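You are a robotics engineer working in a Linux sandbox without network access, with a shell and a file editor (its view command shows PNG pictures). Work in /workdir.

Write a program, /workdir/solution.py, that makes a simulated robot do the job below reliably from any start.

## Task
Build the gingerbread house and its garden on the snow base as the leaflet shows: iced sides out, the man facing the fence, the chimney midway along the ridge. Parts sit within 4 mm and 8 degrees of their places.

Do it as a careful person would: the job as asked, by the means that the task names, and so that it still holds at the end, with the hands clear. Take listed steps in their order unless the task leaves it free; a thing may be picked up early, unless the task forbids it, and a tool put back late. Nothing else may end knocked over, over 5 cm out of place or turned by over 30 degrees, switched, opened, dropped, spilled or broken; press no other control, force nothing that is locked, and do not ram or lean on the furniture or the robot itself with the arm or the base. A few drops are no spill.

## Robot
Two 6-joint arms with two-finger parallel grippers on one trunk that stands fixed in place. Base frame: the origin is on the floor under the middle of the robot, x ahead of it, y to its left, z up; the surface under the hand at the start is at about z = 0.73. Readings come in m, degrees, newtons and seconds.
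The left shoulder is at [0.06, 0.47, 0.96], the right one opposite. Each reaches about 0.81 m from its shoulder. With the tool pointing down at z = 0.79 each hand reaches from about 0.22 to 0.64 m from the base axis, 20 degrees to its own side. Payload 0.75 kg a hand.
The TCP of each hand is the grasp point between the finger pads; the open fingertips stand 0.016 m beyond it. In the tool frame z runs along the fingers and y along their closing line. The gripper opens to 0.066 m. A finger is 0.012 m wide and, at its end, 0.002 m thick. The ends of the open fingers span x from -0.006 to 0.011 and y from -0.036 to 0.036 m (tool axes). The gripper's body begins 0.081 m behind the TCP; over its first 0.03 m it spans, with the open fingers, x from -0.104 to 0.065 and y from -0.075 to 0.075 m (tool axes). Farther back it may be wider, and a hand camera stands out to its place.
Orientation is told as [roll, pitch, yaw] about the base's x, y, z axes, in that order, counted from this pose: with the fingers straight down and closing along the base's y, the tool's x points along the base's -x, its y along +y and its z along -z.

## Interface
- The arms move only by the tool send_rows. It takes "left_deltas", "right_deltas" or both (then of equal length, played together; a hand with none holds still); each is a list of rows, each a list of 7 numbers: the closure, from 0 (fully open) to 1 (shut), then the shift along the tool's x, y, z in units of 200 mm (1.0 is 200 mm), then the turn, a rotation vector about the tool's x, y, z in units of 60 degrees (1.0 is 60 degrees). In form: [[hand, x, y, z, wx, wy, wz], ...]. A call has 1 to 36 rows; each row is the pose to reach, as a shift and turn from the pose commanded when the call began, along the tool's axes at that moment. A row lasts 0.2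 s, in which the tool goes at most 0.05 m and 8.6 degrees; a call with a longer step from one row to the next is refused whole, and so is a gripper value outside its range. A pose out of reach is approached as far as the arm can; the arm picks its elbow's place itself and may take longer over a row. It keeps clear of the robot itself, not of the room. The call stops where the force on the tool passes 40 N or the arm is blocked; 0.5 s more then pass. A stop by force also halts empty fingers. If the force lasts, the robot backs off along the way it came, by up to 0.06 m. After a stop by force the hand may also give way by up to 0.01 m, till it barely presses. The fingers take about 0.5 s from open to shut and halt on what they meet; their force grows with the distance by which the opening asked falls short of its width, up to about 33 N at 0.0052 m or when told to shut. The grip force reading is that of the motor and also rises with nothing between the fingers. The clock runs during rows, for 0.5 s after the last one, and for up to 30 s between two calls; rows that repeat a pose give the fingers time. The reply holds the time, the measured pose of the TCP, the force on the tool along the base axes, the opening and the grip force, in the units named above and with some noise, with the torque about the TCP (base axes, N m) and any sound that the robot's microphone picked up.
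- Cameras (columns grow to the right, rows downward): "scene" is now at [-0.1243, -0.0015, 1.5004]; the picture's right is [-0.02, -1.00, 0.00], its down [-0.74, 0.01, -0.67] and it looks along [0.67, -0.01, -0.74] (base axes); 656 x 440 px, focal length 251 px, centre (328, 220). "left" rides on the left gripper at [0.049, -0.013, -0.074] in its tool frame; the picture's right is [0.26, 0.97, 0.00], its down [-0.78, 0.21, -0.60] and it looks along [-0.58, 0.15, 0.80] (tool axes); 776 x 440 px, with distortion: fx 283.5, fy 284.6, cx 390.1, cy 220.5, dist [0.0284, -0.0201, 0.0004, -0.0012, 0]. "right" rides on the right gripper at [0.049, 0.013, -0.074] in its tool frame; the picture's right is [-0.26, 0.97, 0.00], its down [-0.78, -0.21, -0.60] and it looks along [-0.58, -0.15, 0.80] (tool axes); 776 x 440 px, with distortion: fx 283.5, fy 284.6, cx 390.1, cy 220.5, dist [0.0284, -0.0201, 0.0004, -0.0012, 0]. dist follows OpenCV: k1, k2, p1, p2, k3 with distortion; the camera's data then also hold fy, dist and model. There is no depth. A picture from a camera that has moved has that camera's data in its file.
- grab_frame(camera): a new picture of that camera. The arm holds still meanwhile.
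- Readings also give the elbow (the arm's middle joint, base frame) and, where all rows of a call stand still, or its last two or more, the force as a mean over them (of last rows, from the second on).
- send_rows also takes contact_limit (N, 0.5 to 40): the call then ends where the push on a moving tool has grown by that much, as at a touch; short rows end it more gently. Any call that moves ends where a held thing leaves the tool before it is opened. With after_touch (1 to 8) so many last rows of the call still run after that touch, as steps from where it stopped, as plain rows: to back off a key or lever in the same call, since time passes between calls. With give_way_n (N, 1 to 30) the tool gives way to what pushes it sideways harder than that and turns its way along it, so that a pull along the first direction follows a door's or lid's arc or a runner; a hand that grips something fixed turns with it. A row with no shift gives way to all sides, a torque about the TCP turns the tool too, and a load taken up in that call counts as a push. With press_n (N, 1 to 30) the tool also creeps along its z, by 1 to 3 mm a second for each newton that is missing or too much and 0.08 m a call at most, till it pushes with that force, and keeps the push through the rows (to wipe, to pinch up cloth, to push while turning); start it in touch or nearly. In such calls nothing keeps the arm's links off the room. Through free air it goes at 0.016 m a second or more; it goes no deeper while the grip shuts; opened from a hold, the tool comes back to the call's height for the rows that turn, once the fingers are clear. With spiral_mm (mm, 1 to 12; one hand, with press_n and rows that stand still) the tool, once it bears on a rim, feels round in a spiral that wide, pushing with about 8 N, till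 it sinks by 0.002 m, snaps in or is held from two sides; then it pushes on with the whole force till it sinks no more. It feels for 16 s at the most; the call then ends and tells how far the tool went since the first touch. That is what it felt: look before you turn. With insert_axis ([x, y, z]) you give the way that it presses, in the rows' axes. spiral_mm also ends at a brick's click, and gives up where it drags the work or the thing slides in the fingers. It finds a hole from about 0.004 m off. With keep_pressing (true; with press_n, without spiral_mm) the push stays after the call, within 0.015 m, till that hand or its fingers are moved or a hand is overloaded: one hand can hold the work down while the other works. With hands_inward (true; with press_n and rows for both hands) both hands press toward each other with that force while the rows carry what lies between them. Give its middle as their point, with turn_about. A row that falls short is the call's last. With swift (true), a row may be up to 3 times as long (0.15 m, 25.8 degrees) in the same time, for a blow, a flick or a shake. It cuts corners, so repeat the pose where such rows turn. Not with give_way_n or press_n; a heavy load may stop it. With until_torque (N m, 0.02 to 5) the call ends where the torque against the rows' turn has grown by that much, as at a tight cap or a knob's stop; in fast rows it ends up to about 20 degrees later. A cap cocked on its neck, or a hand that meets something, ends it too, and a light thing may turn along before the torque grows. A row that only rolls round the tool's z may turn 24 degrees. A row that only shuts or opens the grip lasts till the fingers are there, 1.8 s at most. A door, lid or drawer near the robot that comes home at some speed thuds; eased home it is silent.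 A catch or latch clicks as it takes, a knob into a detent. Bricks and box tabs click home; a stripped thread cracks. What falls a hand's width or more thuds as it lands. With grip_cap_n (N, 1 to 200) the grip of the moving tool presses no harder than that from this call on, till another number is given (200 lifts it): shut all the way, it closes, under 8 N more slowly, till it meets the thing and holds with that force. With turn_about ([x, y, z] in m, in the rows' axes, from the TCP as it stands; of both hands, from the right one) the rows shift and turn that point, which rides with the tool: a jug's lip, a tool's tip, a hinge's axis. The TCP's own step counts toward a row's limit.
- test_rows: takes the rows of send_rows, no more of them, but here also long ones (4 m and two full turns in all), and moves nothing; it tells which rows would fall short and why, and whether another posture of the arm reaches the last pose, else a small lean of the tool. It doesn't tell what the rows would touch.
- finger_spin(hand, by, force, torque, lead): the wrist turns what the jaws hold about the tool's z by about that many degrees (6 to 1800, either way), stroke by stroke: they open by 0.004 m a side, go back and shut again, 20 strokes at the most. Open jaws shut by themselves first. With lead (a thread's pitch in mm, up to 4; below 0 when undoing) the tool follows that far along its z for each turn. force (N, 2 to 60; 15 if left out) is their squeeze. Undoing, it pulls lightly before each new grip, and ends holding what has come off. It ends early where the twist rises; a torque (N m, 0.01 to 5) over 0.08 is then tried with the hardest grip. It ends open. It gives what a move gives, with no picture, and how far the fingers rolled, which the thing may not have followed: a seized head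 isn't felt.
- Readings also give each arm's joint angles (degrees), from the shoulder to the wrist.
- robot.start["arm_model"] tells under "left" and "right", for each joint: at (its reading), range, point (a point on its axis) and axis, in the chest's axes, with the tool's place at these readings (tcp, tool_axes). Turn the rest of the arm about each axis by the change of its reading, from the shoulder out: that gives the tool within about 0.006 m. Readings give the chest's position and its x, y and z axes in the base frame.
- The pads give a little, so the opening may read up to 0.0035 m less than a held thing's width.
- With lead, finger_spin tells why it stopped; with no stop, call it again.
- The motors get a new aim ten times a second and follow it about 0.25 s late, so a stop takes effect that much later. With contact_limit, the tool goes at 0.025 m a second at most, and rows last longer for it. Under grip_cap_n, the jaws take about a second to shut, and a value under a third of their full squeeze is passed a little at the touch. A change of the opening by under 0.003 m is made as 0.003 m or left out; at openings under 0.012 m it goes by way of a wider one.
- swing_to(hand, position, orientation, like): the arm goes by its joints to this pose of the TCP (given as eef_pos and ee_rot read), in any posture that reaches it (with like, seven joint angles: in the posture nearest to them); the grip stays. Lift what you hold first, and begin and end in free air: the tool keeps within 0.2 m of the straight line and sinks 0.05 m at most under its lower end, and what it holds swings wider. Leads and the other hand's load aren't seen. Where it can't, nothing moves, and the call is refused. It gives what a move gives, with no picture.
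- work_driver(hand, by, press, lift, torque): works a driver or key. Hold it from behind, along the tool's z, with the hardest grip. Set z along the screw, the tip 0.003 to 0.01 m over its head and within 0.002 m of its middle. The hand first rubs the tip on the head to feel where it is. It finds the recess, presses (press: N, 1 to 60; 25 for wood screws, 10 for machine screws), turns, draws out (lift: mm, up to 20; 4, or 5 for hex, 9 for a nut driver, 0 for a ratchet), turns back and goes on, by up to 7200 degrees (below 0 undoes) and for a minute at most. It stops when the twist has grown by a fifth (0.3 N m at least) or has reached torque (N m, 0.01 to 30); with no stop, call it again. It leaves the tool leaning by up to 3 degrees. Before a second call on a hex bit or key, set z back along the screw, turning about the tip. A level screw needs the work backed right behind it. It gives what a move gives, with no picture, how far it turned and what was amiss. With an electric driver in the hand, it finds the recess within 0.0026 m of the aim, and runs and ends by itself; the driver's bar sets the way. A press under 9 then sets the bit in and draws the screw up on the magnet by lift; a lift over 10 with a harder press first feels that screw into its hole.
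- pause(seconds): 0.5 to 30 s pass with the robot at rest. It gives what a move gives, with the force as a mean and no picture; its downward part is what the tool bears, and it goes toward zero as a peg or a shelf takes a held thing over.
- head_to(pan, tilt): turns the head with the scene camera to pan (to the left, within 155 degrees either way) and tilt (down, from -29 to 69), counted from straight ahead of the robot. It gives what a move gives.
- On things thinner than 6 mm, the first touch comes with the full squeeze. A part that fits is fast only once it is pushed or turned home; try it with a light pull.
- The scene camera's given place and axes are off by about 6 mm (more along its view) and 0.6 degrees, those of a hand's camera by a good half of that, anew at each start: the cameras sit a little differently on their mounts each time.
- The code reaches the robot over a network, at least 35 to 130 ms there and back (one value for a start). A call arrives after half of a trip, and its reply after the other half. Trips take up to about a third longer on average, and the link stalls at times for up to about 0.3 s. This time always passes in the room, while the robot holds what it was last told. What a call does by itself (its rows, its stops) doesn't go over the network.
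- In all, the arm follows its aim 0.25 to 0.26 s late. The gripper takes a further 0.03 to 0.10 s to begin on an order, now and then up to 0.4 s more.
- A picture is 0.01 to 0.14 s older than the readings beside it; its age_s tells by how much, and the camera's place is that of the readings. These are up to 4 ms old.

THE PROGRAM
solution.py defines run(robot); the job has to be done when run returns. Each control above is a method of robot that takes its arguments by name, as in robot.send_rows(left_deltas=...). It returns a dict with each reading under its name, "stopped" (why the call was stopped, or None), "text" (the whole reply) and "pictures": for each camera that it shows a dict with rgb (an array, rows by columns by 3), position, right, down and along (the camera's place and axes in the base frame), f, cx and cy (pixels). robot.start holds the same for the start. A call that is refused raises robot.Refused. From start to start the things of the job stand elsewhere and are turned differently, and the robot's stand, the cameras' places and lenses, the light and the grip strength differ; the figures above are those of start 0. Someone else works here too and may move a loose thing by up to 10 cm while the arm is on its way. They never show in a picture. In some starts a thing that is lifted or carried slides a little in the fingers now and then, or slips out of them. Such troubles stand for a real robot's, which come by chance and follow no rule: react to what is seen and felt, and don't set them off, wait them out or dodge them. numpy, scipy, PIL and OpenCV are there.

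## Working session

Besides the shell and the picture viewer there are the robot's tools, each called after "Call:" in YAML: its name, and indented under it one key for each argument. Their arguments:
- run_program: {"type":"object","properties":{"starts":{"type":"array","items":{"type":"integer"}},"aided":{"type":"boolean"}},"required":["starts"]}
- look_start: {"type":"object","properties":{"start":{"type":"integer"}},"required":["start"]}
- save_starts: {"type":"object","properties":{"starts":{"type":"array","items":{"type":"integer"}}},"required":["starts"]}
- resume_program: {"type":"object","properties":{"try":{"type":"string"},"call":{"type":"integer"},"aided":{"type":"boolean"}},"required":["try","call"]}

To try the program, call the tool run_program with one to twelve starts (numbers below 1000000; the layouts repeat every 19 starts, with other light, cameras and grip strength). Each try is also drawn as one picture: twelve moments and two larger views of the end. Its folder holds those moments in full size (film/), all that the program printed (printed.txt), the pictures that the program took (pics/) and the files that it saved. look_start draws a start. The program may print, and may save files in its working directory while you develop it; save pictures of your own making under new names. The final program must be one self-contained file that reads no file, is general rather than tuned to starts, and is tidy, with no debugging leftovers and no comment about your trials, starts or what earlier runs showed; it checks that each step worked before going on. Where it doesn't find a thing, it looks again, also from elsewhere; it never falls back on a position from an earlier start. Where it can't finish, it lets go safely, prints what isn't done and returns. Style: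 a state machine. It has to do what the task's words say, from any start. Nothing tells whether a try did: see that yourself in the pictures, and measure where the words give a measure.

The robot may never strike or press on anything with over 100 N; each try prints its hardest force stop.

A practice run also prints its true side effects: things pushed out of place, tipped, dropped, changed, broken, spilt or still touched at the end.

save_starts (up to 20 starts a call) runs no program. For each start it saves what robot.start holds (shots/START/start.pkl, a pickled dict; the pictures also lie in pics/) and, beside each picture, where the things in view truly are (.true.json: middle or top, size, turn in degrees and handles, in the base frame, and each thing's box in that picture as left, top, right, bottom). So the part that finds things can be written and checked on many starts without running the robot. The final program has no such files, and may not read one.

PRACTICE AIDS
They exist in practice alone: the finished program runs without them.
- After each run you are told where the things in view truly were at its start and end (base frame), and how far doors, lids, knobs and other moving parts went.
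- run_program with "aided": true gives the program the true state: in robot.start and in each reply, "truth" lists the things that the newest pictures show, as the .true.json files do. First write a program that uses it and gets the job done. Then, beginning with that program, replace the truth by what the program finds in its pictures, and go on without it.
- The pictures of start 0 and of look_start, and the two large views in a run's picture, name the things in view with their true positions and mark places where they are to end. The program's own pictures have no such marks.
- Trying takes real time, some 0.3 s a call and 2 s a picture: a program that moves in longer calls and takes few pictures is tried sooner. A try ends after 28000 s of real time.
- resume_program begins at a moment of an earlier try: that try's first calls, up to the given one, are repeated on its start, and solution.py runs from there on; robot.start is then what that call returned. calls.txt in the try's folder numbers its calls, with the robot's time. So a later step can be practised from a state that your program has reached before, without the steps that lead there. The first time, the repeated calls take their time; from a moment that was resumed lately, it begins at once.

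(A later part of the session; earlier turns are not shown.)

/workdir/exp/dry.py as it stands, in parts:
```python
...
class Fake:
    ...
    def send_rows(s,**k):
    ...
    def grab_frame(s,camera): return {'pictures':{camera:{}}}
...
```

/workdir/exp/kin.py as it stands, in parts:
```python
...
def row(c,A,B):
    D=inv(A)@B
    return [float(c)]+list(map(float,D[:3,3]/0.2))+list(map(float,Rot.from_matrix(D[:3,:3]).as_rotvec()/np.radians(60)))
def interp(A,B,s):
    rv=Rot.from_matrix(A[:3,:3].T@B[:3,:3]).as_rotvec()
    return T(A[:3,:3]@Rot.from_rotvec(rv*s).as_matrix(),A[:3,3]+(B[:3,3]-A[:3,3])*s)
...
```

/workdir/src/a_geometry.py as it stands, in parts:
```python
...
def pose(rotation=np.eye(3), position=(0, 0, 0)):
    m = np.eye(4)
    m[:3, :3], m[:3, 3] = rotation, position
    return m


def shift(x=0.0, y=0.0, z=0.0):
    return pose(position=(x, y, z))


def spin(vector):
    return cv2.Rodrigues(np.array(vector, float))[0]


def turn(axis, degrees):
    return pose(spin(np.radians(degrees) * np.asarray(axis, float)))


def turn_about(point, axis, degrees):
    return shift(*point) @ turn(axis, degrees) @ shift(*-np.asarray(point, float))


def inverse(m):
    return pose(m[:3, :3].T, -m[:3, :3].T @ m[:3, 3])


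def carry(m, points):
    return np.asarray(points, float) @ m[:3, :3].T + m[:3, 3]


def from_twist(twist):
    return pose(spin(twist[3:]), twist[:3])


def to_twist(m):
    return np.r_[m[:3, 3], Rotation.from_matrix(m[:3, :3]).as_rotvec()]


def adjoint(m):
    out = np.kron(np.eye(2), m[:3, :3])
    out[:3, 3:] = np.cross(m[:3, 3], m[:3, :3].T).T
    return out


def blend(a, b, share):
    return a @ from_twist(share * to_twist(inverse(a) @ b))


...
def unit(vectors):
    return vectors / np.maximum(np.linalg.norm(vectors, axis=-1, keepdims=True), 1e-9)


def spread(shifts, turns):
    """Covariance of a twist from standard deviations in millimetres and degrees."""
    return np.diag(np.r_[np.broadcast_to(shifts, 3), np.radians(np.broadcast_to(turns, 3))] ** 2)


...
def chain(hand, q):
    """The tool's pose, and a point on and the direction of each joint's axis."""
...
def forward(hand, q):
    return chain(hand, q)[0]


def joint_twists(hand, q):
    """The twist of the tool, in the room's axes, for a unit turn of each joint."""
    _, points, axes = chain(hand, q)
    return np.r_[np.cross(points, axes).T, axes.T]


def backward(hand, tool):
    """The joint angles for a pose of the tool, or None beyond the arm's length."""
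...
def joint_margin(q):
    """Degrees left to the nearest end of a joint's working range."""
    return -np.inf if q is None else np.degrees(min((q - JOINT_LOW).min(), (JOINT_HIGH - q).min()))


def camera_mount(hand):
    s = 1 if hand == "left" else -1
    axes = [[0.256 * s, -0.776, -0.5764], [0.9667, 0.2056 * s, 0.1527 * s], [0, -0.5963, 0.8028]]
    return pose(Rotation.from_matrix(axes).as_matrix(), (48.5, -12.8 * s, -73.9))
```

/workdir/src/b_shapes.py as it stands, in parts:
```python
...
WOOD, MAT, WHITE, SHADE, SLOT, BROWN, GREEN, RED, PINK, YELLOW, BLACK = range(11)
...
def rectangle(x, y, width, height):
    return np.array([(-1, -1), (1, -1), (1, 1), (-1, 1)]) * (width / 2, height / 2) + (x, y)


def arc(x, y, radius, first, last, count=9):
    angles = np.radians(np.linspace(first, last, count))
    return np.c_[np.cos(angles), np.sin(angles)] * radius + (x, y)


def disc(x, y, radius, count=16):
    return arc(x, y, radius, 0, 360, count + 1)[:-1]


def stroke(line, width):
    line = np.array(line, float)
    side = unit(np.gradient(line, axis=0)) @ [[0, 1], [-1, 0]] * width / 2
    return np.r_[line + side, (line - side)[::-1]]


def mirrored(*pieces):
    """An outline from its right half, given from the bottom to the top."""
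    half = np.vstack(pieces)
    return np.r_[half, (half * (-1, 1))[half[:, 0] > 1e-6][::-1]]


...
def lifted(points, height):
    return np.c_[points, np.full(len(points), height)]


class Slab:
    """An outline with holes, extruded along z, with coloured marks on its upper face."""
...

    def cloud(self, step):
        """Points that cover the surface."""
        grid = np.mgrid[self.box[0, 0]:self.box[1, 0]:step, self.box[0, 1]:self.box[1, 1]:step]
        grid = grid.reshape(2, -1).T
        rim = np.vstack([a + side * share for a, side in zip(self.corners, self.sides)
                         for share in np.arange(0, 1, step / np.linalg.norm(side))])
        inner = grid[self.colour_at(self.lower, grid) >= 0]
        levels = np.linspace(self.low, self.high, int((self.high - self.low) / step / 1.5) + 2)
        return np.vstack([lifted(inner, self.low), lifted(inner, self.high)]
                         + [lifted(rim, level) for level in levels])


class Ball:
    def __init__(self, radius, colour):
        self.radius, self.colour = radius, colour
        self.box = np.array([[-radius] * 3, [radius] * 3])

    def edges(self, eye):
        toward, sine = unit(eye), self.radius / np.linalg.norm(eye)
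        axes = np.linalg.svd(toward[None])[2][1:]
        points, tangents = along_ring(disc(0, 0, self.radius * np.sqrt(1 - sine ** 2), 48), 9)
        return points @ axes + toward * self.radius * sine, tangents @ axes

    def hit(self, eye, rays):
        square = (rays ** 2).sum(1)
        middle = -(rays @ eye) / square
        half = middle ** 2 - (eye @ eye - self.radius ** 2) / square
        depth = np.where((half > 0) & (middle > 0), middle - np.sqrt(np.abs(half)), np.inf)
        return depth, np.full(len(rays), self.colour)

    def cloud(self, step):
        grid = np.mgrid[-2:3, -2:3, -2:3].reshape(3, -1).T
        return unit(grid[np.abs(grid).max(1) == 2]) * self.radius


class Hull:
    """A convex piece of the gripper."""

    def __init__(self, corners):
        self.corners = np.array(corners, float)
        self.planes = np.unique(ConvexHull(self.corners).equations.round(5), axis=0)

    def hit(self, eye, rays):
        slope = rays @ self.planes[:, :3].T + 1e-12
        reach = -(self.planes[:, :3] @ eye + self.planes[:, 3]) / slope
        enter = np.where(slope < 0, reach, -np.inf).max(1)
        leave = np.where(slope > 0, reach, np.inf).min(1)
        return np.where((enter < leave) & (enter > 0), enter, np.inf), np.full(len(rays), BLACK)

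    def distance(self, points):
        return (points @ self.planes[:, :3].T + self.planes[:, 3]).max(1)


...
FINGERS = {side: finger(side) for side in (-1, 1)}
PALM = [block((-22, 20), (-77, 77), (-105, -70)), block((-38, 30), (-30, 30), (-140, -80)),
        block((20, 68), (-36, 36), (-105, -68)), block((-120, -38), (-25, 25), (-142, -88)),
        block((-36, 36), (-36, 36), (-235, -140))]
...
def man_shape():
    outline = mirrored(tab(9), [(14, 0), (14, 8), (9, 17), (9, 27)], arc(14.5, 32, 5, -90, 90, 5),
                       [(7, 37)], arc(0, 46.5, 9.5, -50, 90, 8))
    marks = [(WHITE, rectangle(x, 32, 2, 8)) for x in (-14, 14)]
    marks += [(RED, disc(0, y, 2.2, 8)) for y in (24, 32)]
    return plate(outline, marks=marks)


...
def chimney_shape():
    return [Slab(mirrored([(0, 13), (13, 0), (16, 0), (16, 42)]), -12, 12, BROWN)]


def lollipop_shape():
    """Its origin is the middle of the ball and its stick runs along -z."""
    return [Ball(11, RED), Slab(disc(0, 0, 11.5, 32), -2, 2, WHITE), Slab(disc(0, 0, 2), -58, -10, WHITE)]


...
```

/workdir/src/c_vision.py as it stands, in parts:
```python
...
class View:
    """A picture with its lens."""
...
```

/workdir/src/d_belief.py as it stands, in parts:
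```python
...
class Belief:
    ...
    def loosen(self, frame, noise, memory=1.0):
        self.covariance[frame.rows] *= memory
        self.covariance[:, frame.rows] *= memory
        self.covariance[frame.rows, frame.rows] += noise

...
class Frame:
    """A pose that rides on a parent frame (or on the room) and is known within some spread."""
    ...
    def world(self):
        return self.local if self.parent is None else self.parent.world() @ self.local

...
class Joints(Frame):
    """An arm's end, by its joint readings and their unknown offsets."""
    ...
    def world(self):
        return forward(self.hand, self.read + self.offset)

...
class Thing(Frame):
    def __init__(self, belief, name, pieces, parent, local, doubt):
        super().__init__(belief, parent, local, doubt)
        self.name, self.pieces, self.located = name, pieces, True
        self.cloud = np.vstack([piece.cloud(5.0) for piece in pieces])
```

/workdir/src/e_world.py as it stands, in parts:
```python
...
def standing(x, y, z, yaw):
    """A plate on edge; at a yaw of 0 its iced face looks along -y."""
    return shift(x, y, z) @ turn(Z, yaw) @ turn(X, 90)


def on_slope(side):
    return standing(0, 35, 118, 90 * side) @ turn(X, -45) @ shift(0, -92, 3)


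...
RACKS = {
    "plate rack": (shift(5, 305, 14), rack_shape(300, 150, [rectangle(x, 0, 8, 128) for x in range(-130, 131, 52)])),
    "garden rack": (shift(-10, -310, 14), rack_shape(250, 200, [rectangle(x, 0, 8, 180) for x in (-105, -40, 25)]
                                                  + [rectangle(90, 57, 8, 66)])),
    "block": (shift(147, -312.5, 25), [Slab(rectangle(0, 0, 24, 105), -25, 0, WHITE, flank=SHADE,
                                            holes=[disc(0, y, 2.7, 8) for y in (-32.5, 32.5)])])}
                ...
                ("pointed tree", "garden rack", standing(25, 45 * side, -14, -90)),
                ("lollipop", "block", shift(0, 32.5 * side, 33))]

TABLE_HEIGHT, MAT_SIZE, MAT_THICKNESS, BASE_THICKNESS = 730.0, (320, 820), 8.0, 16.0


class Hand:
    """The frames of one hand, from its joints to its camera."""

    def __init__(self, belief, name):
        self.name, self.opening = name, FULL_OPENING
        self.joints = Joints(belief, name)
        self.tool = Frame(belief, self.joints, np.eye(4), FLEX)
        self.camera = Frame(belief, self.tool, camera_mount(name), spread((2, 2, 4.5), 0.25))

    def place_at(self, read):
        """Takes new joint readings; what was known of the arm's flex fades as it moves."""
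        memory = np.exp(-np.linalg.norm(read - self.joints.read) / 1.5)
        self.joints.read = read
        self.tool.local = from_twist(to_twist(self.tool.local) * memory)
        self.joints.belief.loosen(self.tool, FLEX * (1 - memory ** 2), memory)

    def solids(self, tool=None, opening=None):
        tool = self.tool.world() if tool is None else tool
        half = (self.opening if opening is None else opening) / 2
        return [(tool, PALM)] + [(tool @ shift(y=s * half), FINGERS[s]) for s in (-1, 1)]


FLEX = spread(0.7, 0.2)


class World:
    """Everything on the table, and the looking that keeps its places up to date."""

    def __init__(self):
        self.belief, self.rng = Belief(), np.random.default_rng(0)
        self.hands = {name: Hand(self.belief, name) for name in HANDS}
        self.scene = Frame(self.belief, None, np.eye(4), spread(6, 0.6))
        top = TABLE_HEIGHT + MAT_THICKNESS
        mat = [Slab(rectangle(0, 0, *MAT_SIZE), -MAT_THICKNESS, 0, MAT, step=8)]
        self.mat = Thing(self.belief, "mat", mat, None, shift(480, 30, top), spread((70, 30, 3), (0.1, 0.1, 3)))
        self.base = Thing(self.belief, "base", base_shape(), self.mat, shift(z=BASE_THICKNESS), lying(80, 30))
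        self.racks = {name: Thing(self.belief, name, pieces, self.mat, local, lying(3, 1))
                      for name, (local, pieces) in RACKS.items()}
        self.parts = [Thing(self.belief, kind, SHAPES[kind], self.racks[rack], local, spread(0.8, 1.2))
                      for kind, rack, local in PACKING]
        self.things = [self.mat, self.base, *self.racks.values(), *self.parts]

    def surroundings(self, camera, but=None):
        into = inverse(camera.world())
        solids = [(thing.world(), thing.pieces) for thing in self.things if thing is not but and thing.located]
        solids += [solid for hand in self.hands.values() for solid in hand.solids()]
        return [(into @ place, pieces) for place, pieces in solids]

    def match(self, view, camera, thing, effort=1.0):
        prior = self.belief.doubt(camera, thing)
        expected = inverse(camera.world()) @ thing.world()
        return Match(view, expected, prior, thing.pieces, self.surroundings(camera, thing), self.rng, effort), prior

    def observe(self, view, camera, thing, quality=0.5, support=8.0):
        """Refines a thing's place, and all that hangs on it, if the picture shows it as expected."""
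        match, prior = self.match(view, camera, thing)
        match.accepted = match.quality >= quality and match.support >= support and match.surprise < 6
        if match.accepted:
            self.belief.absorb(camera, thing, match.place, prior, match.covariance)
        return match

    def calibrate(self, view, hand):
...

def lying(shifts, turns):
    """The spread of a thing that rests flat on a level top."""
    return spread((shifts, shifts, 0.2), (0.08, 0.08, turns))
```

View /workdir/tmp/m.png

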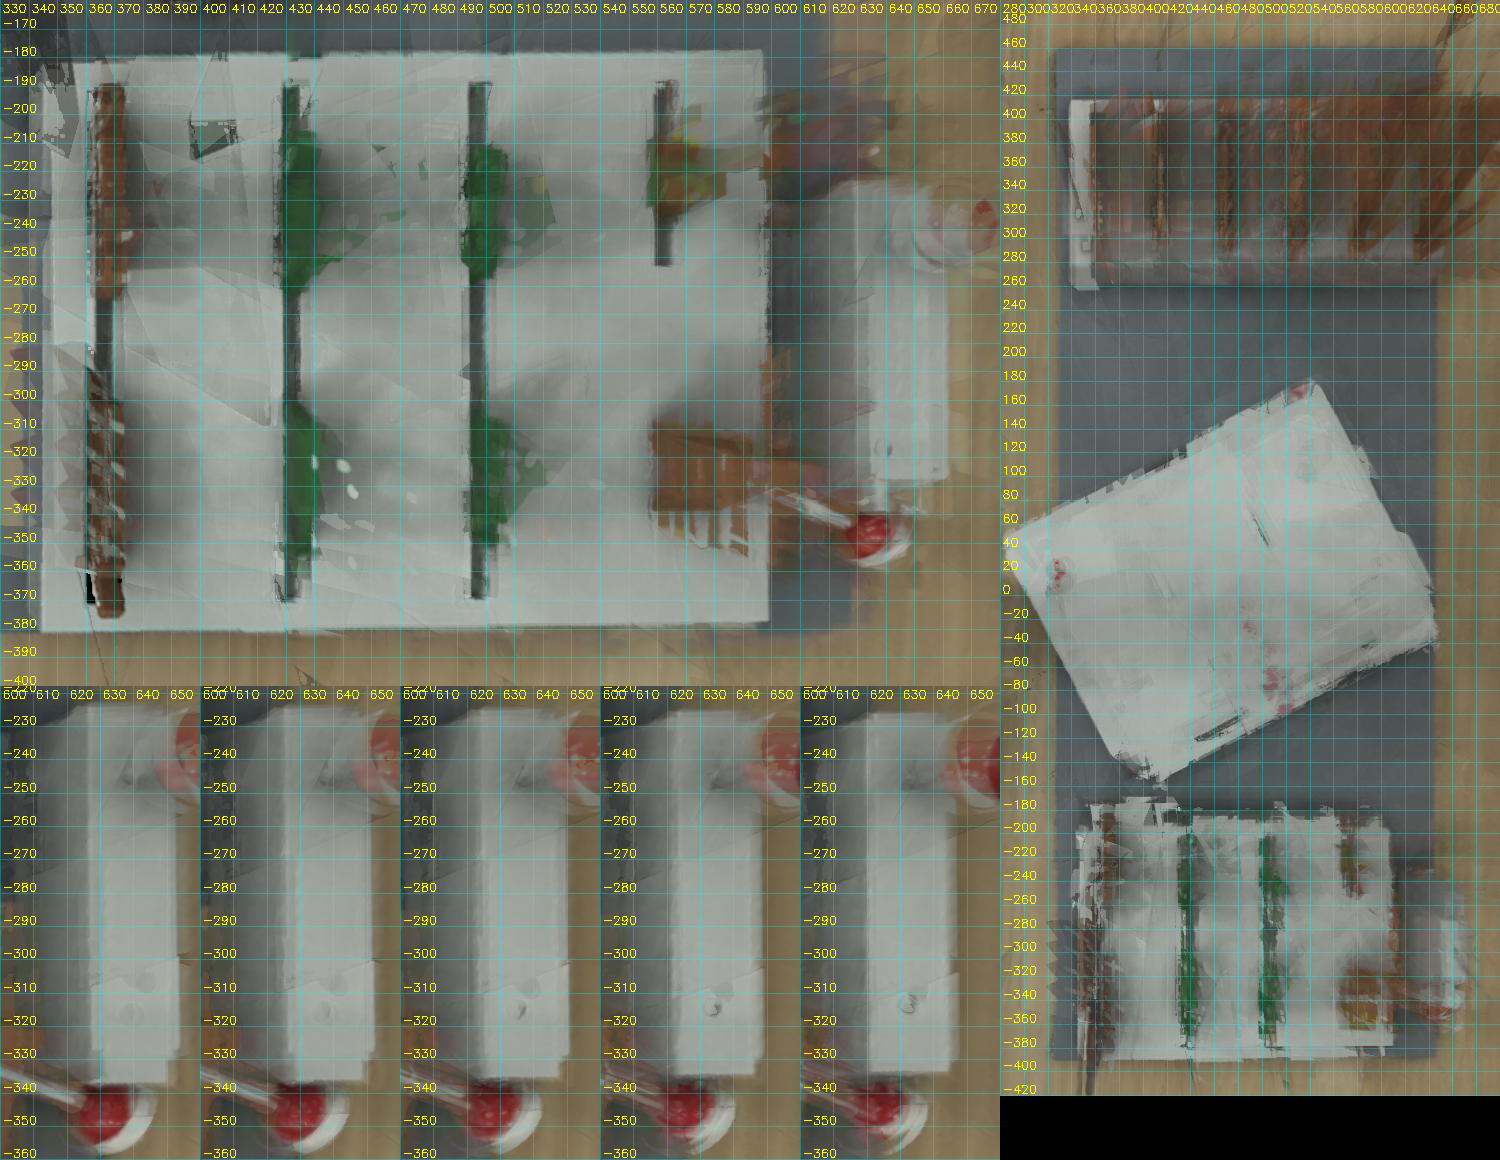

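View /workdir/tmp/a.png

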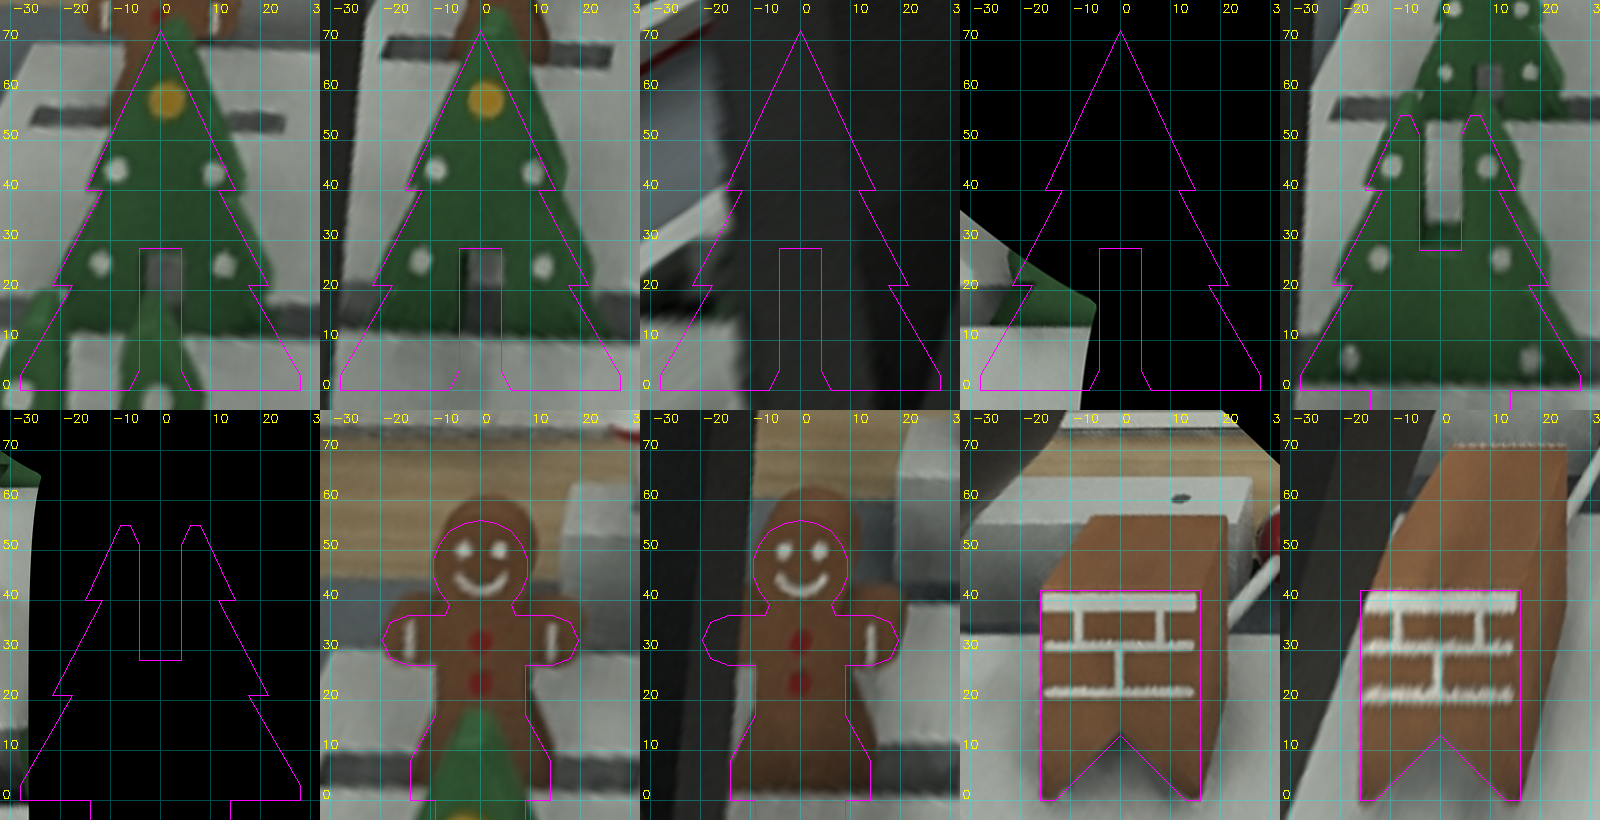

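```bash
cd /workdir && python3 - <<'E'
p='/workdir/src/b_shapes.py'; s=open(p).read()
a=s.index("    def cloud(self, step):\n        \"\"\"Points that cover"); b=s.index("class Ball:")
s=s[:a]+'''    def cloud(self, step):
        """Points along the rims."""
        rim = np.vstack([corner + side * share for corner, side in zip(self.corners, self.sides)
                         for share in np.arange(0, 1, step / np.linalg.norm(side))])
        return np.vstack([lifted(rim, self.low), lifted(rim, self.high)]
                         + [lifted(self.corners, level) for level in self.levels[1::3]])


'''+s[b:]
s=s.replace('''    """A convex piece of the gripper."""

    def __init__(self, corners):
        self.corners = np.array(corners, float)
        self.planes = np.unique(ConvexHull(self.corners).equations.round(5), axis=0)
''','''    """A convex solid. Seen by a camera, it is a piece of a gripper."""

    def __init__(self, points):
        hull = ConvexHull(np.array(points, float))
        self.corners = hull.points[hull.vertices]
        self.planes = np.unique(hull.equations.round(4), axis=0)
''')
s=s.replace('''    return [Slab(mirrored([(0, 13), (13, 0), (16, 0), (16, 42)]), -12, 12, BROWN)]''','''    joints = [(0, 39.7, 30, 3.6), (0, 30.8, 30, 1.8), (0, 21.8, 30, 1.8), (0, 26, 1.8, 9),
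              (-8, 35, 1.8, 9), (8, 35, 1.8, 9)]
    return [Slab(mirrored([(0, 13), (13, 0), (16, 0), (16, 42)]), -12, 12, BROWN,
                 marks=[(WHITE, rectangle(*joint)) for joint in joints], both_faces=True)]''')
s=s.replace('''    marks += [(RED, disc(0, y, 2.2, 8)) for y in (24, 32)]
''','''    marks += [(RED, disc(0, y, 2.2, 8)) for y in (23.5, 32)]
    marks += [(WHITE, disc(x, 50, 1.5, 8)) for x in (-3.5, 3.5)]
    marks.append((WHITE, stroke(arc(0, 46.8, 5.2, 205, 335, 6), 1.7)))
''')
s=s.replace("Slab(disc(0, 0, 11.5, 32), -2, 2, WHITE)","Slab(disc(0, 0, 11.5, 32), -3, 3, WHITE)")
s=s.replace("        self.radius, self.colour = radius, colour\n        self.box = np.array([[-radius] * 3, [radius] * 3])\n","        self.radius, self.colour = radius, colour\n")
open(p,'w').write(s)

p='/workdir/src/d_belief.py'; s=open(p).read()
s=s.replace('''        self.cloud = np.vstack([piece.cloud(5.0) for piece in pieces])
''','''        self.cloud = np.vstack([piece.cloud(5.0) for piece in pieces])
        self.hull = Hull(self.cloud)
        self.middle = (self.cloud.min(0) + self.cloud.max(0)) / 2
        self.radius = np.linalg.norm(self.cloud - self.middle, axis=1).max()

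    def centre(self):
        return carry(self.world(), self.middle)
''')
open(p,'w').write(s)

p='/workdir/src/e_world.py'; s=open(p).read()
s=s.replace("shift(5, 305, 14)","shift(5, 300, 14)").replace("shift(-10, -310, 14)","shift(-10, -315, 14)").replace("shift(147, -312.5, 25)","shift(147, -317.5, 24)").replace("-25, 0, WHITE, flank","-24, 0, WHITE, flank").replace("32.5 * side, 33)","32.5 * side, 34)").replace("(320, 820)","(314, 842)").replace("shift(480, 30, top)","shift(470, 30, top)")
s=s.replace("[Slab(rectangle(0, 0, *MAT_SIZE)","[Slab(rectangle(0, 0, *MAT_SIZE)")
a=s.index("class Hand:"); b=s.index("class World:")
s=s[:a]+'''FLEX = spread(0.7, 0.2)
TIP = np.array([3.7, 0, 16])


def lying(shifts, turns):
    """The spread of a thing that rests flat on a level top."""
    return spread((shifts, shifts, 0.2), (0.08, 0.08, turns))


def gripper(tool, opening):
    return [(tool, PALM)] + [(tool @ shift(y=side * opening / 2), FINGERS[side]) for side in (-1, 1)]


class Hand:
    """The frames of one hand, from its joints to its camera."""

    def __init__(self, belief, name):
        self.name, self.opening, self.held = name, FULL_OPENING, None
        self.joints = Joints(belief, name)
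        self.tool = Frame(belief, self.joints, np.eye(4), FLEX)
        self.camera = Frame(belief, self.tool, camera_mount(name), spread((2, 2, 4.5), 0.25))

    def place_at(self, read):
        """Takes new joint readings; what was known of the arm's flex fades as it moves."""
        memory = np.exp(-np.linalg.norm(read - self.joints.read) / 1.5)
        self.joints.read = read
        self.tool.local = from_twist(to_twist(self.tool.local) * memory)
        self.joints.belief.loosen(self.tool, FLEX * (1 - memory ** 2), memory)

    def solve(self, tool):
        """The joint readings at which the tool truly has this pose, or None."""
        q = backward(self.name, tool @ inverse(self.tool.local))
        return None if q is None else q - self.joints.offset

    def tool_at(self, read):
        return forward(self.name, read + self.joints.offset) @ self.tool.local


'''+s[b:]
s=s[:s.rindex("def lying(")]
s=s.replace("for solid in hand.solids()]","for solid in gripper(hand.tool.world(), hand.opening)]")
open(p,'w').write(s)
E
cat > src/f_motion.py <<'E'
# ---------------------------------------------------------------- driving the arms

class Dropped(Exception):
    """What a hand held has left it."""


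class Blocked(Exception):
    """A move was stopped, or no clear way was found for it."""


def read_joints(reply, hand):
    """Joint angles, sharpened by the finer reading of the tool's pose."""
    q = np.radians(np.delete(reply[hand + "_joint angles"], 2)) * JOINT_SIGNS[hand]
    turned = Rotation.from_euler("xyz", reply[hand + "_ee_rot"], degrees=True).as_matrix()
    tool, model = pose(turned @ FINGERS_DOWN, np.array(reply[hand + "_eef_pos"]) * 1000), forward(hand, q)
    weights = np.repeat([1 / 0.1, 1 / np.radians(0.05)], 3)
    slopes = adjoint(inverse(model)) @ joint_twists(hand, q) * weights[:, None]
    system = np.r_[slopes, np.eye(6) / np.radians(0.04)]
    return q + np.linalg.lstsq(system, np.r_[to_twist(inverse(model) @ tool) * weights, np.zeros(6)])[0]


def lag(hand, q, way):
    """How far each joint's aim must lie from where it is to stop, given its way (-1, 0 or 1)."""
    tool, points, _ = chain(hand, q)
    levers = np.diff([points[1], points[2], points[3], tool[:3, 3]], axis=0) @ spin(Z * q[0])[:, 0]
    load = levers @ (1, 0.7, 0.15) / 1000
    ahead = np.array([0.12, 0.15 - 1.2 * load, -0.15, 0.15, 0.12, 0.1])
    back = np.array([-0.12, -0.35 - 4.0 * load, -0.75, -0.15, -0.24, -0.1])
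    return np.radians((ahead + back) / 2 + way * (ahead - back) / 2)


def rows_between(hand, a, b, pace):
    """How many rows (a fraction) the way between two joint poses takes at a pace in mm a row."""
    distance, angle = gap(forward(hand, a), forward(hand, b))
    return max(distance / pace, angle / 7.0, np.degrees(np.abs(b - a).max()) / 9.0)


def paced(hand, path, pace):
    """Resamples a path of joint poses into rows that start and end gently."""
    marks = np.cumsum([0] + [rows_between(hand, a, b, pace) + 1e-9 for a, b in zip(path, path[1:])])
    ramp = [0.35, 0.7] if marks[-1] > 2.5 else []
    steps = np.array(ramp + [1] * max(1, int(np.ceil(marks[-1] - 2 * sum(ramp)))) + ramp[::-1])
    at = np.cumsum(steps) / steps.sum() * marks[-1]
    return list(np.array([np.interp(at, marks, column) for column in np.array(path).T]).T)


class Rig:
    """Plays joint paths on the robot, making up for the joints' sag and friction."""

    def __init__(self, robot, world):
        self.robot, self.world = robot, world
        self.closure = dict.fromkeys(HANDS, 0.0)
        self.way = {name: np.zeros(6) for name in HANDS}
        self.note(robot.start)
        self.aim = {name: self.resting_aim(hand) for name, hand in world.hands.items()}

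    def note(self, reply):
        for name, hand in self.world.hands.items():
            hand.place_at(read_joints(reply, name))
            hand.opening = reply[name + "_opening"] * 1000

    def resting_aim(self, hand):
        return hand.joints.read + lag(hand.name, hand.joints.read, self.way[hand.name])

    def aims_for(self, hand, path):
        aims, last, way = [], hand.joints.read.copy(), self.way[hand.name]
        for q in path:
            changed = ((q - last) * way > 0) | (np.abs(q - last) > np.radians(0.12))
            way[changed], last[changed] = np.sign(q - last)[changed], q[changed]
            aims.append(q + lag(hand.name, q, way))
        return aims

    def play(self, paths, free=True, shakes=None):
        """Moves hands through rows of joint poses; in free air it learns from where they stop."""
        count = max(len(path) for path in paths.values())
        before = {hand: hand.joints.read for hand in paths}
        aims = {hand: np.array(self.aims_for(hand, path + path[-1:] * (count - len(path))))
                + (0 if shakes is None else shakes) for hand, path in paths.items()}
        self.send(aims)
        for hand in paths:
            moved = np.abs(hand.joints.read - before[hand]) > np.radians(0.15)
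            error = self.resting_aim(hand) - self.aim[hand.name]
            slack = np.abs(lag(hand.name, hand.joints.read, 1) - lag(hand.name, hand.joints.read, -1))
            stuck = np.where(error * self.way[hand.name] < 0, error, error - error.clip(-slack, slack))
            self.aim[hand.name] = self.aim[hand.name] + free * 0.7 * np.where(moved, error, stuck)

    def send(self, aims):
        rows, last = {hand: [] for hand in aims}, {hand: self.aim[hand.name] for hand in aims}
        for step in zip(*aims.values()):
            sizes = [gap(forward(hand.name, last[hand]), forward(hand.name, q)) for hand, q in zip(aims, step)]
            parts = int((np.array(sizes) / (48, 8.2)).max()) + 1
            for hand, q in zip(aims, step):
                rows[hand] += list(np.linspace(last[hand], q, parts + 1)[1:])
                last[hand] = q
        for first in range(0, len(rows[hand]), 36):
            self.call({hand: some[first:first + 36] for hand, some in rows.items()})

    def call(self, aims):
        deltas = {}
        for hand, some in aims.items():
            origin = inverse(forward(hand.name, self.aim[hand.name]))
            units = np.repeat([200, np.radians(60)], 3)
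            deltas[hand.name + "_deltas"] = [
                [self.closure[hand.name], *(to_twist(origin @ forward(hand.name, q)) / units).tolist()] for q in some]
            self.aim[hand.name] = some[-1]
        reply = self.robot.send_rows(**deltas)
        self.note(reply)
        if reply["stopped"]:
            for hand in aims:
                self.way[hand.name][:] = 0
                self.aim[hand.name] = self.resting_aim(hand)
        for hand in self.world.hands.values():
            if hand.held and hand.opening < 1.5:
                raise Dropped(hand)
        if reply["stopped"]:
            raise Blocked(reply["stopped"])

    def set_opening(self, hand, opening):
        """The fingers go to this opening during the hand's next move."""
        self.closure[hand.name] = float(np.clip(1 - opening / FULL_OPENING, 0, 1))

    def grip(self, hand, opening):
        self.set_opening(hand, opening)
        self.call({hand: [self.aim[hand.name]]})

    def line(self, hand, *stops, start=None):
        """Joint poses along straight lines of the tool through some stops."""
        path = [hand.joints.read if start is None else start]
        for stop in stops:
            origin = hand.tool_at(path[-1])
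            count = int(max(np.array(gap(origin, stop)) / (10, 4))) + 1
            path += [hand.solve(blend(origin, stop, (k + 1) / count)) for k in range(count)]
            if any(q is None for q in path):
                raise Blocked("out of reach")
        return path

    def glide(self, hand, *stops, pace=12.0, free=True):
        self.play({hand: paced(hand.name, self.line(hand, *stops), pace)}, free)

    def settle(self, hand, tool, point, tolerance, tries=3):
        """Corrects the tool's pose until a point on it is within a tolerance along its axes."""
        for _ in range(tries):
            miss = carry(inverse(tool) @ hand.tool.world(), point) - point
            if (np.abs(miss) < tolerance).all():
                break
            self.glide(hand, tool, pace=4.0)

    def look(self, hand):
        view = View(self.robot.grab_frame(camera=hand.name)["pictures"][hand.name])
        read = backward(hand.name, view.stated @ inverse(camera_mount(hand.name)))
        if read is not None and np.abs(read - hand.joints.read).max() < np.radians(2):
            hand.place_at(read)
        return view

    def look_around(self, pan=0.0, tilt=47.0):
        self.note(self.robot.head_to(pan=pan, tilt=tilt))
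        view = View(self.robot.grab_frame(camera="scene")["pictures"]["scene"])
        self.world.scene.settle(None, view.stated, spread((6, 6, 10), 0.6))
        return view


E
cat > src/g_planning.py <<'E'
# ---------------------------------------------------------------- planning

def leaned(hand, tool, pivot, most=50.0, elbow=34.0):
    """The pose, leaning toward the shoulder about a point as little as reach asks, and that lean."""
    axis = unit(np.cross(pivot - SHOULDER[hand.name], Z))

    def reaches(angle):
        q = backward(hand.name, turn_about(pivot, axis, angle) @ tool)
        return q is not None and np.degrees(q[2]) >= elbow

    low, high = 0.0, 0.0 if reaches(0) else most
    while high - low > 0.2:
        middle = (low + high) / 2
        low, high = (low, middle) if reaches(middle) else (middle, high)
    return turn_about(pivot, axis, high) @ tool, high


def above(hand, point, height, swivel=0.0):
    """A pose that looks down on a point, with the camera on the shoulder's side or swivelled."""
    outward = np.degrees(np.arctan2(*(point - SHOULDER[hand.name])[1::-1]))
    tool = shift(*point + Z * height) @ turn(Z, outward + swivel) @ pose(FINGERS_DOWN)
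    return leaned(hand, tool, np.array(point, float), elbow=45.0)[0]


def strain(q):
    """A cost for a posture near the ends of the joints' ranges."""
    if joint_margin(q) < 0:
        return np.inf
    degrees = np.degrees(q)
    return (max(0, 50 - degrees[2]) / 14) ** 2 + (max(0, 35 - degrees[4]) / 10) ** 2 \
        + (max(0, 12 - joint_margin(q)) / 6) ** 2 + (degrees[5] / 250) ** 2


class Obstacles:
    """The things that a hand must keep clear of, as they stand now."""

    def __init__(self, world, hand, but=()):
        things = [thing for thing in world.things + [world.backdrop, world.table]
                  if thing.located and thing not in but and thing is not hand.held]
        self.solids = [(inverse(thing.world()), thing.hull) for thing in things]
        clouds = [carry(thing.world(), thing.cloud) for thing in things]
        self.bounds = np.array([(cloud.min(0), cloud.max(0)) for cloud in clouds])
        self.clouds = clouds

    def clearance(self, solids, enough=20.0):
        """The least distance from convex solids, given as (pose, hulls), up to enough."""
        least = enough
        for place, hulls in solids:
            into = inverse(place)
            for hull in hulls:
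                corners = carry(place, hull.corners)
                apart = np.maximum(self.bounds[:, 0] - corners.max(0), corners.min(0) - self.bounds[:, 1])
                for k in np.flatnonzero(apart.max(1) < least):
                    least = min(least, hull.distance(carry(into, self.clouds[k])).min(),
                                self.solids[k][1].distance(carry(self.solids[k][0], corners)).min())
        return least


def hands_apart(a, b):
    """The distance between two grippers, each given as (pose, hulls) solids."""
    def points(solids):
        corners = [carry(place, hull.corners) for place, hulls in solids for hull in hulls]
        return np.vstack([(c[:, None] + c[None]).reshape(-1, 3) / 2 for c in corners])

    return min(hull.distance(carry(inverse(place), cloud)).min()
               for one, cloud in ((a, points(b)), (b, points(a))) for place, hulls in one for hull in hulls)


def route(rig, hand, goal, opening=None):
    """A joint path to a pose that keeps the hand and its load clear, no higher than need be."""
    start, obstacles = hand.tool.world(), Obstacles(rig.world, hand)
    opening = hand.opening if opening is None else opening

    def room(tool):
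        load = [(tool @ hand.held.local, [hand.held.hull])] if hand.held else []
        return obstacles.clearance(gripper(tool, opening) + load)

    def lacking(path):
        tools = [hand.tool_at(q) for q in paced(hand.name, path, 14.0)]
        return max(min([14.0] + [free - 1.5 + 0.08 * gap(end, tool)[0] for end, free in ends]) - room(tool)
                   for tool in tools)

    def raised(tool, height):
        tool = shift(z=max(0, height - tool[2, 3])) @ tool
        return leaned(hand, tool, tool[:3, 3], elbow=26.0)[0]

    ends, options = [(start, room(start)), (goal, room(goal))], []
    for height in [0] + list(min(start[2, 3], goal[2, 3]) + np.arange(30, 270, 30)):
        up, over = raised(start, height) if height else start, raised(goal, height) if height else goal
        if joint_margin(hand.solve(over)) < -3 or joint_margin(hand.solve(goal)) < -3:
            continue
        try:
            path, last = rig.line(hand, up), rig.line(hand, goal, start=hand.solve(over))
        except Blocked:
            continue
        path += list(np.linspace(path[-1], last[0], 12)[1:-1]) + last
        options.append((lacking(path), len(options), path))
        if options[-1][0] <= 0:
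            break
    if not options or min(options)[0] > 9:
        raise Blocked("no clear way")
    return min(options)[2]


class Spot:
    """Where a part goes. It comes in along its own `way`, engaging over the last `depth` mm."""

    def __init__(self, name, kind, local, hand, depth=11.0, way=-Y, lead=(0, -11, 0), mates=(), spins=(0,)):
        self.name, self.kind, self.local, self.hand = name, kind, local, hand
        self.depth, self.way, self.lead, self.mates, self.spins = depth, way, np.array(lead, float), mates, spins
        self.part, self.done, self.tries = None, False, 0

    def variants(self):
        """The poses that look alike."""
        return [self.local @ turn(self.way, angle) for angle in self.spins]


def leaflet():
    """The places on the base, in the order of the leaflet's steps."""
    sides = {-1: "left", 1: "right"}
    walls = [Spot(f"{sides[s]} wall", "wall", standing(45 * s, 35, 0, 90 * s), "left") for s in sides]
    gables = [Spot(kind, kind, standing(0, y, 0, yaw), "left", 33.0, lead=(0, 0, 0), mates=walls)
              for kind, y, yaw in (("back gable", 75, 180), ("front gable", -5, 0))]
    roofs = [Spot(f"{sides[s]} roof panel", "roof", on_slope(s), "left", 10.0, -Z, (0, 45, -3), gables) for s in sides]
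    chimney = Spot("chimney", "chimney", standing(0, 35, 113.5, 0), "right", 9.0, lead=(0, 5, 0), spins=(0, 180))
    forks = [Spot(f"{sides[s]} forked tree half", "forked tree", standing(102 * s, -40, 0, 0), "right", spins=(0, 180))
             for s in sides]
    points = [Spot(f"{sides[s]} pointed tree half", "pointed tree", standing(102 * s, -40, 0, 90), "right", 28.0,
                   lead=(0, 0, 0), mates=[fork], spins=(0, 180)) for s, fork in zip(sides, forks)]
    sweets = [Spot(f"{sides[s]} lollipop", "lollipop", shift(108 * s, 70, 46), "right", 12.0, -Z, (0, 0, -58),
                   spins=range(0, 360, 15)) for s in sides]
    man = Spot("man", "man", standing(-36, -52, 0, 0), "right")
    fences = [Spot(f"{sides[s]} fence", "fence", standing(56 * s, -95, 0, 0), "right") for s in sides]
    return walls + gables + roofs + [chimney] + forks + points + sweets + [man] + fences


GRIP_HEIGHT = {"wall": 50, "front gable": 94, "back gable": 94, "roof": 84.5, "chimney": 27, "forked tree": 21,
               "pointed tree": 58.5, "man": 41, "fence": 16}


class Grasp:
    """The tool's pose in a part's frame, and the part's width between the fingers."""

    def __init__(self, tool, width, cost):
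        self.tool, self.width, self.cost = tool, width, cost


def grasps(part):
    """The ways to hold a part so that it can be put in its place."""
    if part.name == "lollipop":
        return [Grasp(turn(Z, twirl) @ turn(X, 180) @ turn(Y, -tilt) @ shift(-TIP[0], 0, -10), 23.0, (tilt / 45) ** 2)
                for twirl in range(0, 360, 15) for tilt in range(0, 81, 10)]
    found = []
    for facing in (0, 90, 180, 270) if part.name == "chimney" else (0, 180):
        width = (32.0 if facing % 180 else 24.0) if part.name == "chimney" else 6.0
        for tilt in range(-40, 41, 10):
            tool = shift(y=GRIP_HEIGHT[part.name]) @ turn(X, 90) @ turn(Z, facing) @ turn(Y, -tilt) @ shift(*-TIP)
            found.append(Grasp(tool, width, (tilt / (32 if tilt > 0 else 20)) ** 2))
    return found


def crowding(room):
    return np.inf if room < 0.5 else (max(0, 9 - room) / 4) ** 2


def picking(hand, part, grasp, obstacles):
    """The tool's pose for taking a part by a grasp, and its cost."""
    tool = part.world() @ grasp.tool
    tool, lean = leaned(hand, tool, carry(tool, TIP), 8.0, 38.0)
    cost = strain(hand.solve(tool)) + strain(hand.solve(shift(z=22) @ tool)) / 2 + (lean / 3) ** 2
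    if cost < np.inf:
        cost += crowding(min(obstacles.clearance(gripper(tool @ shift(z=-back), grasp.width + 16), 9)
                             for back in (0, 20)))
    return tool, cost


def placing(hand, base, spot, grasp, obstacles, bound=np.inf):
    """The cost of putting a part in its place by a grasp, and the best of the place's variants."""
    options = []
    for local in spot.variants():
        seat = base @ local
        tools = [seat @ shift(*-spot.way * back) @ grasp.tool for back in (2, spot.depth + 18)]
        options.append((sum(strain(hand.solve(tool)) for tool in tools) * 0.75, len(options), local, tools[0]))
    best = (bound, None)
    for cost, _, local, tool in sorted(options):
        if cost < best[0]:
            cost += crowding(obstacles.clearance(gripper(tool, grasp.width + 8), 9))
            best = (cost, local) if cost < best[0] else best
    return best if best[1] is not None else (np.inf, None)


def partners(spot, spots):
    """The placed parts that the fingers come close to by design."""
    kind = {"roof": "roof", "pointed tree": "forked tree"}.get(spot.kind)
    return [other.part for other in spots if other.done and other.kind == kind]


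def plan_transfer(world, part, spot, spots, base=None):
    """The cheapest grasp that both takes a part from where it is and puts it in its place."""
    hand, base = world.hands[spot.hand], world.base.world() if base is None else base
    around_part, around_spot = Obstacles(world, hand, [part]), Obstacles(world, hand, [part] + partners(spot, spots))
    best = (np.inf, None)
    for grasp in sorted(grasps(part), key=lambda grasp: grasp.cost):
        cost = grasp.cost + (picking(hand, part, grasp, around_part)[1] if grasp.cost < best[0] else np.inf)
        if cost < best[0]:
            cost += placing(hand, base, spot, grasp, around_spot, best[0] - cost)[0]
            best = (cost, grasp) if cost < best[0] else best
    return best


E
python3 - <<'E'
p='/workdir/src/e_world.py'; s=open(p).read()
s=s.replace('''        self.things = [self.mat, self.base, *self.racks.values(), *self.parts]
''','''        self.things = [self.mat, self.base, *self.racks.values(), *self.parts]
        self.table, self.backdrop = (
            Thing(self.belief, name, [Slab(outline, -30, high, WOOD, step=80)], self.mat, np.eye(4), spread(0, 0))
            for name, outline, high in (("table", rectangle(0, 0, 900, 1500), -MAT_THICKNESS),
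                                        ("backdrop", rectangle(MAT_SIZE[0] / 2 + 200, 0, 160, 1500), 260)))
''')
open(p,'w').write(s)
E
cat > exp/p1.py <<'E'
import sys; sys.path.insert(0,'.')
from dev import *
def setup(sh):
    W=World(); W.mat.local=shift(482+sh,35,738)
    return W
def evaluate(W,sel,B,verbose=False):
    S=leaflet(); W.base.local=inverse(W.mat.local)@B; tot=[]; keep=[(p,p.parent,p.local) for p in W.parts]; used=set()
    for s in S:
        cands=[p for p in W.parts if p.name==s.kind and p not in used]; p=cands[0]
        if s.hand==sel:
            c,g=plan_transfer(W,p,s,S); tot.append(c)
            if verbose: print('  ',s.name,round(c,1),g and np.round(np.degrees(np.arcsin(-(inverse(g.tool)[:3,:3]@(Y if s.kind!='lollipop' else Z))[0]))))
        used.add(p); p.parent,p.local=W.base,s.local; s.part=p; s.done=True
    for p,a,b in keep: p.parent,p.local=a,b
    return np.array(tot)
if __name__=='__main__':
  for sh in (50,0,-100):
    W=setup(sh); print('shift',sh)
    for x,y,yaw in ((410,112,-90),(440,112,-90),(440,100,-80),(440,100,-100),(440,85,-120),(440,85,-60),(440,135,0),(440,135,180),(440,112,90)):
        t=time.time(); print('L',x,y,yaw,evaluate(W,'left',shift(x,y,754)@turn(Z,yaw)),round(time.time()-t,1))
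    for x,y,yaw in ((420,0,-38),(440,0,-38),(440,-55,0),(420,-55,0),(440,-30,-15),(440,-32,-90),(420,-32,-90),(440,-10,-70)):
        t=time.time(); print('R',x,y,yaw,evaluate(W,'right',shift(x,y,754)@turn(Z,yaw)),round(time.time()-t,1))
E
python3 exp/p1.py
```

```text
shift 50
L 410 112 -90 [0.33 0.17 0.53 7.86 1.33 0.13] 0.1
L 440 112 -90 [0.33 0.33 1.39 7.86 1.34 0.13] 0.1
L 440 100 -80 [0.35 0.36 1.29 7.82 2.36 0.13] 0.1
L 440 100 -100 [0.31 0.31 2.8  7.89 1.31 0.13] 0.1
L 440 85 -120 [0.32 0.28  inf 7.94 0.77 0.14] 0.1
L 440 85 -60 [0.4  1.09 0.96 7.98  inf 0.38] 0.1
L 440 135 0 [0.17 0.35 0.42 7.85 0.68 0.27] 0.0
L 440 135 180 [0.35 0.16 0.33 8.49 0.27 1.19] 0.0
L 440 112 90 [0.17 0.32 0.32 9.28 0.13 0.79] 0.0
R 420 0 -38 [0.54 0.27 0.24 0.18 0.12 0.5  0.46  inf 0.28 0.48] 0.2
R 440 0 -38 [1.59 0.31 0.44 0.26 0.23 1.26 2.01  inf 0.28 0.48] 0.4
R 440 -55 0 [0.46 0.37  inf 0.16 0.74 0.2   inf  inf 0.54 0.4 ] 0.5
R 420 -55 0 [0.19 0.37 5.86 0.16 0.65 0.2  6.41  inf 0.54 0.4 ] 0.4
R 440 -30 -15 [0.43 0.39 9.77 0.14 0.52 0.2  6.27  inf 0.43 0.44] 0.4
R 440 -32 -90 [0.63  inf 0.29 2.44 0.15  inf 0.55  inf 0.22 0.26] 0.5
R 420 -32 -90 [0.48  inf 0.29 2.09 0.15  inf 0.56  inf 0.13 0.26] 0.5
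R 440 -10 -70 [1.27  inf 0.36 0.79 0.11  inf 0.47  inf 0.17 0.33] 0.4
shift 0
L 410 112 -90 [0.35 0.16 0.4  0.34 1.36 0.13] 0.0
L 440 112 -90 [0.34 0.32 0.55 0.34 1.37 0.13] 0.0
L 440 100 -80 [0.37 0.36 0.45 0.32 2.4  0.13] 0.0
L 440 100 -100 [0.33 0.3  0.93 0.37 1.35 0.13] 0.0
L 440 85 -120 [0.34 0.28  inf 0.43 0.8  0.13] 0.1
L 440 85 -60 [0.39 1.1  0.41 0.28  inf 0.37] 0.1
L 440 135 0 [0.16 0.36 0.29 0.33 0.69 0.27] 0.0
L 440 135 180 [0.37 0.15 0.33 0.52 0.28 1.21] 0.0
L 440 112 90 [0.16 0.34 0.17 0.54 0.12 0.81] 0.0
R 420 0 -38 [0.57 0.26 0.23 0.17 0.11 0.57 0.5  8.47 0.27 0.47] 0.4
R 440 0 -38 [1.62 0.31 0.43 0.26 0.22 1.33 2.05 8.47 0.27 0.48] 0.6
R 440 -55 0 [0.49 0.37  inf 0.15 0.74 0.05  inf 8.64 0.54 0.42] 0.6
R 420 -55 0 [0.19 0.37 5.85 0.15 0.64 0.05 6.45 8.62 0.53 0.42] 0.5
R 440 -30 -15 [0.47 0.39 9.76 0.13 0.52 0.2  6.32 8.56 0.42 0.46] 0.6
R 440 -32 -90 [0.66  inf 0.29 2.48 0.14  inf 0.2   inf 0.21 0.26] 0.6
R 420 -32 -90 [0.51  inf 0.29 2.11 0.14  inf 0.2   inf 0.12 0.25] 0.7
R 440 -10 -70 [1.3   inf 0.36 0.8  0.1   inf 0.2   inf 0.16 0.32] 0.6
shift -100
L 410 112 -90 [0.4  0.14 0.42 0.17 1.43 0.11] 0.0
L 440 112 -90 [0.4  0.32 0.58 0.18 1.44 0.11] 0.1
L 440 100 -80 [0.42 0.36 0.48 0.16 2.47 0.11] 0.1
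L 440 100 -100 [0.39 0.3  0.98 0.2  1.41 0.11] 0.0
L 440 85 -120 [0.39 0.27  inf 0.26 0.85 0.11] 0.1
L 440 85 -60 [0.36 1.12 0.44 0.13  inf 0.35] 0.1
L 440 135 0 [0.13 0.4  0.31 0.17 0.71 0.3 ] 0.0
L 440 135 180 [0.43 0.13 0.33 0.31 0.31 1.25] 0.1
L 440 112 90 [0.13 0.38 0.16 0.32 0.1  0.87] 0.0
R 420 0 -38 [2.63 0.24 0.21 0.16 0.09 0.67 0.61 3.82 0.41 0.64] 0.5
R 440 0 -38 [3.68 0.29 0.41 0.26 0.21 1.43 2.16 4.37 0.42 0.63] 0.6
R 440 -55 0 [0.71 0.47  inf 0.14 0.75 0.    inf 4.25 0.64 0.5 ] 0.7
R 420 -55 0 [0.2  0.46 5.83 0.13 0.63 0.   6.56 4.27 0.64 0.5 ] 0.6
R 440 -30 -15 [1.54 0.37 9.74 0.11 0.51 0.26 6.43 3.67 0.54 0.54] 0.7
R 440 -32 -90 [0.76  inf 0.36 2.55 0.12  inf 0.    inf 0.66 0.96] 0.6
R 420 -32 -90 [0.69  inf 0.36 2.16 0.12  inf 0.    inf 0.57 0.97] 0.6
R 440 -10 -70 [1.79  inf 0.36 0.83 0.08  inf 0.22  inf 0.61 0.82] 0.7
```

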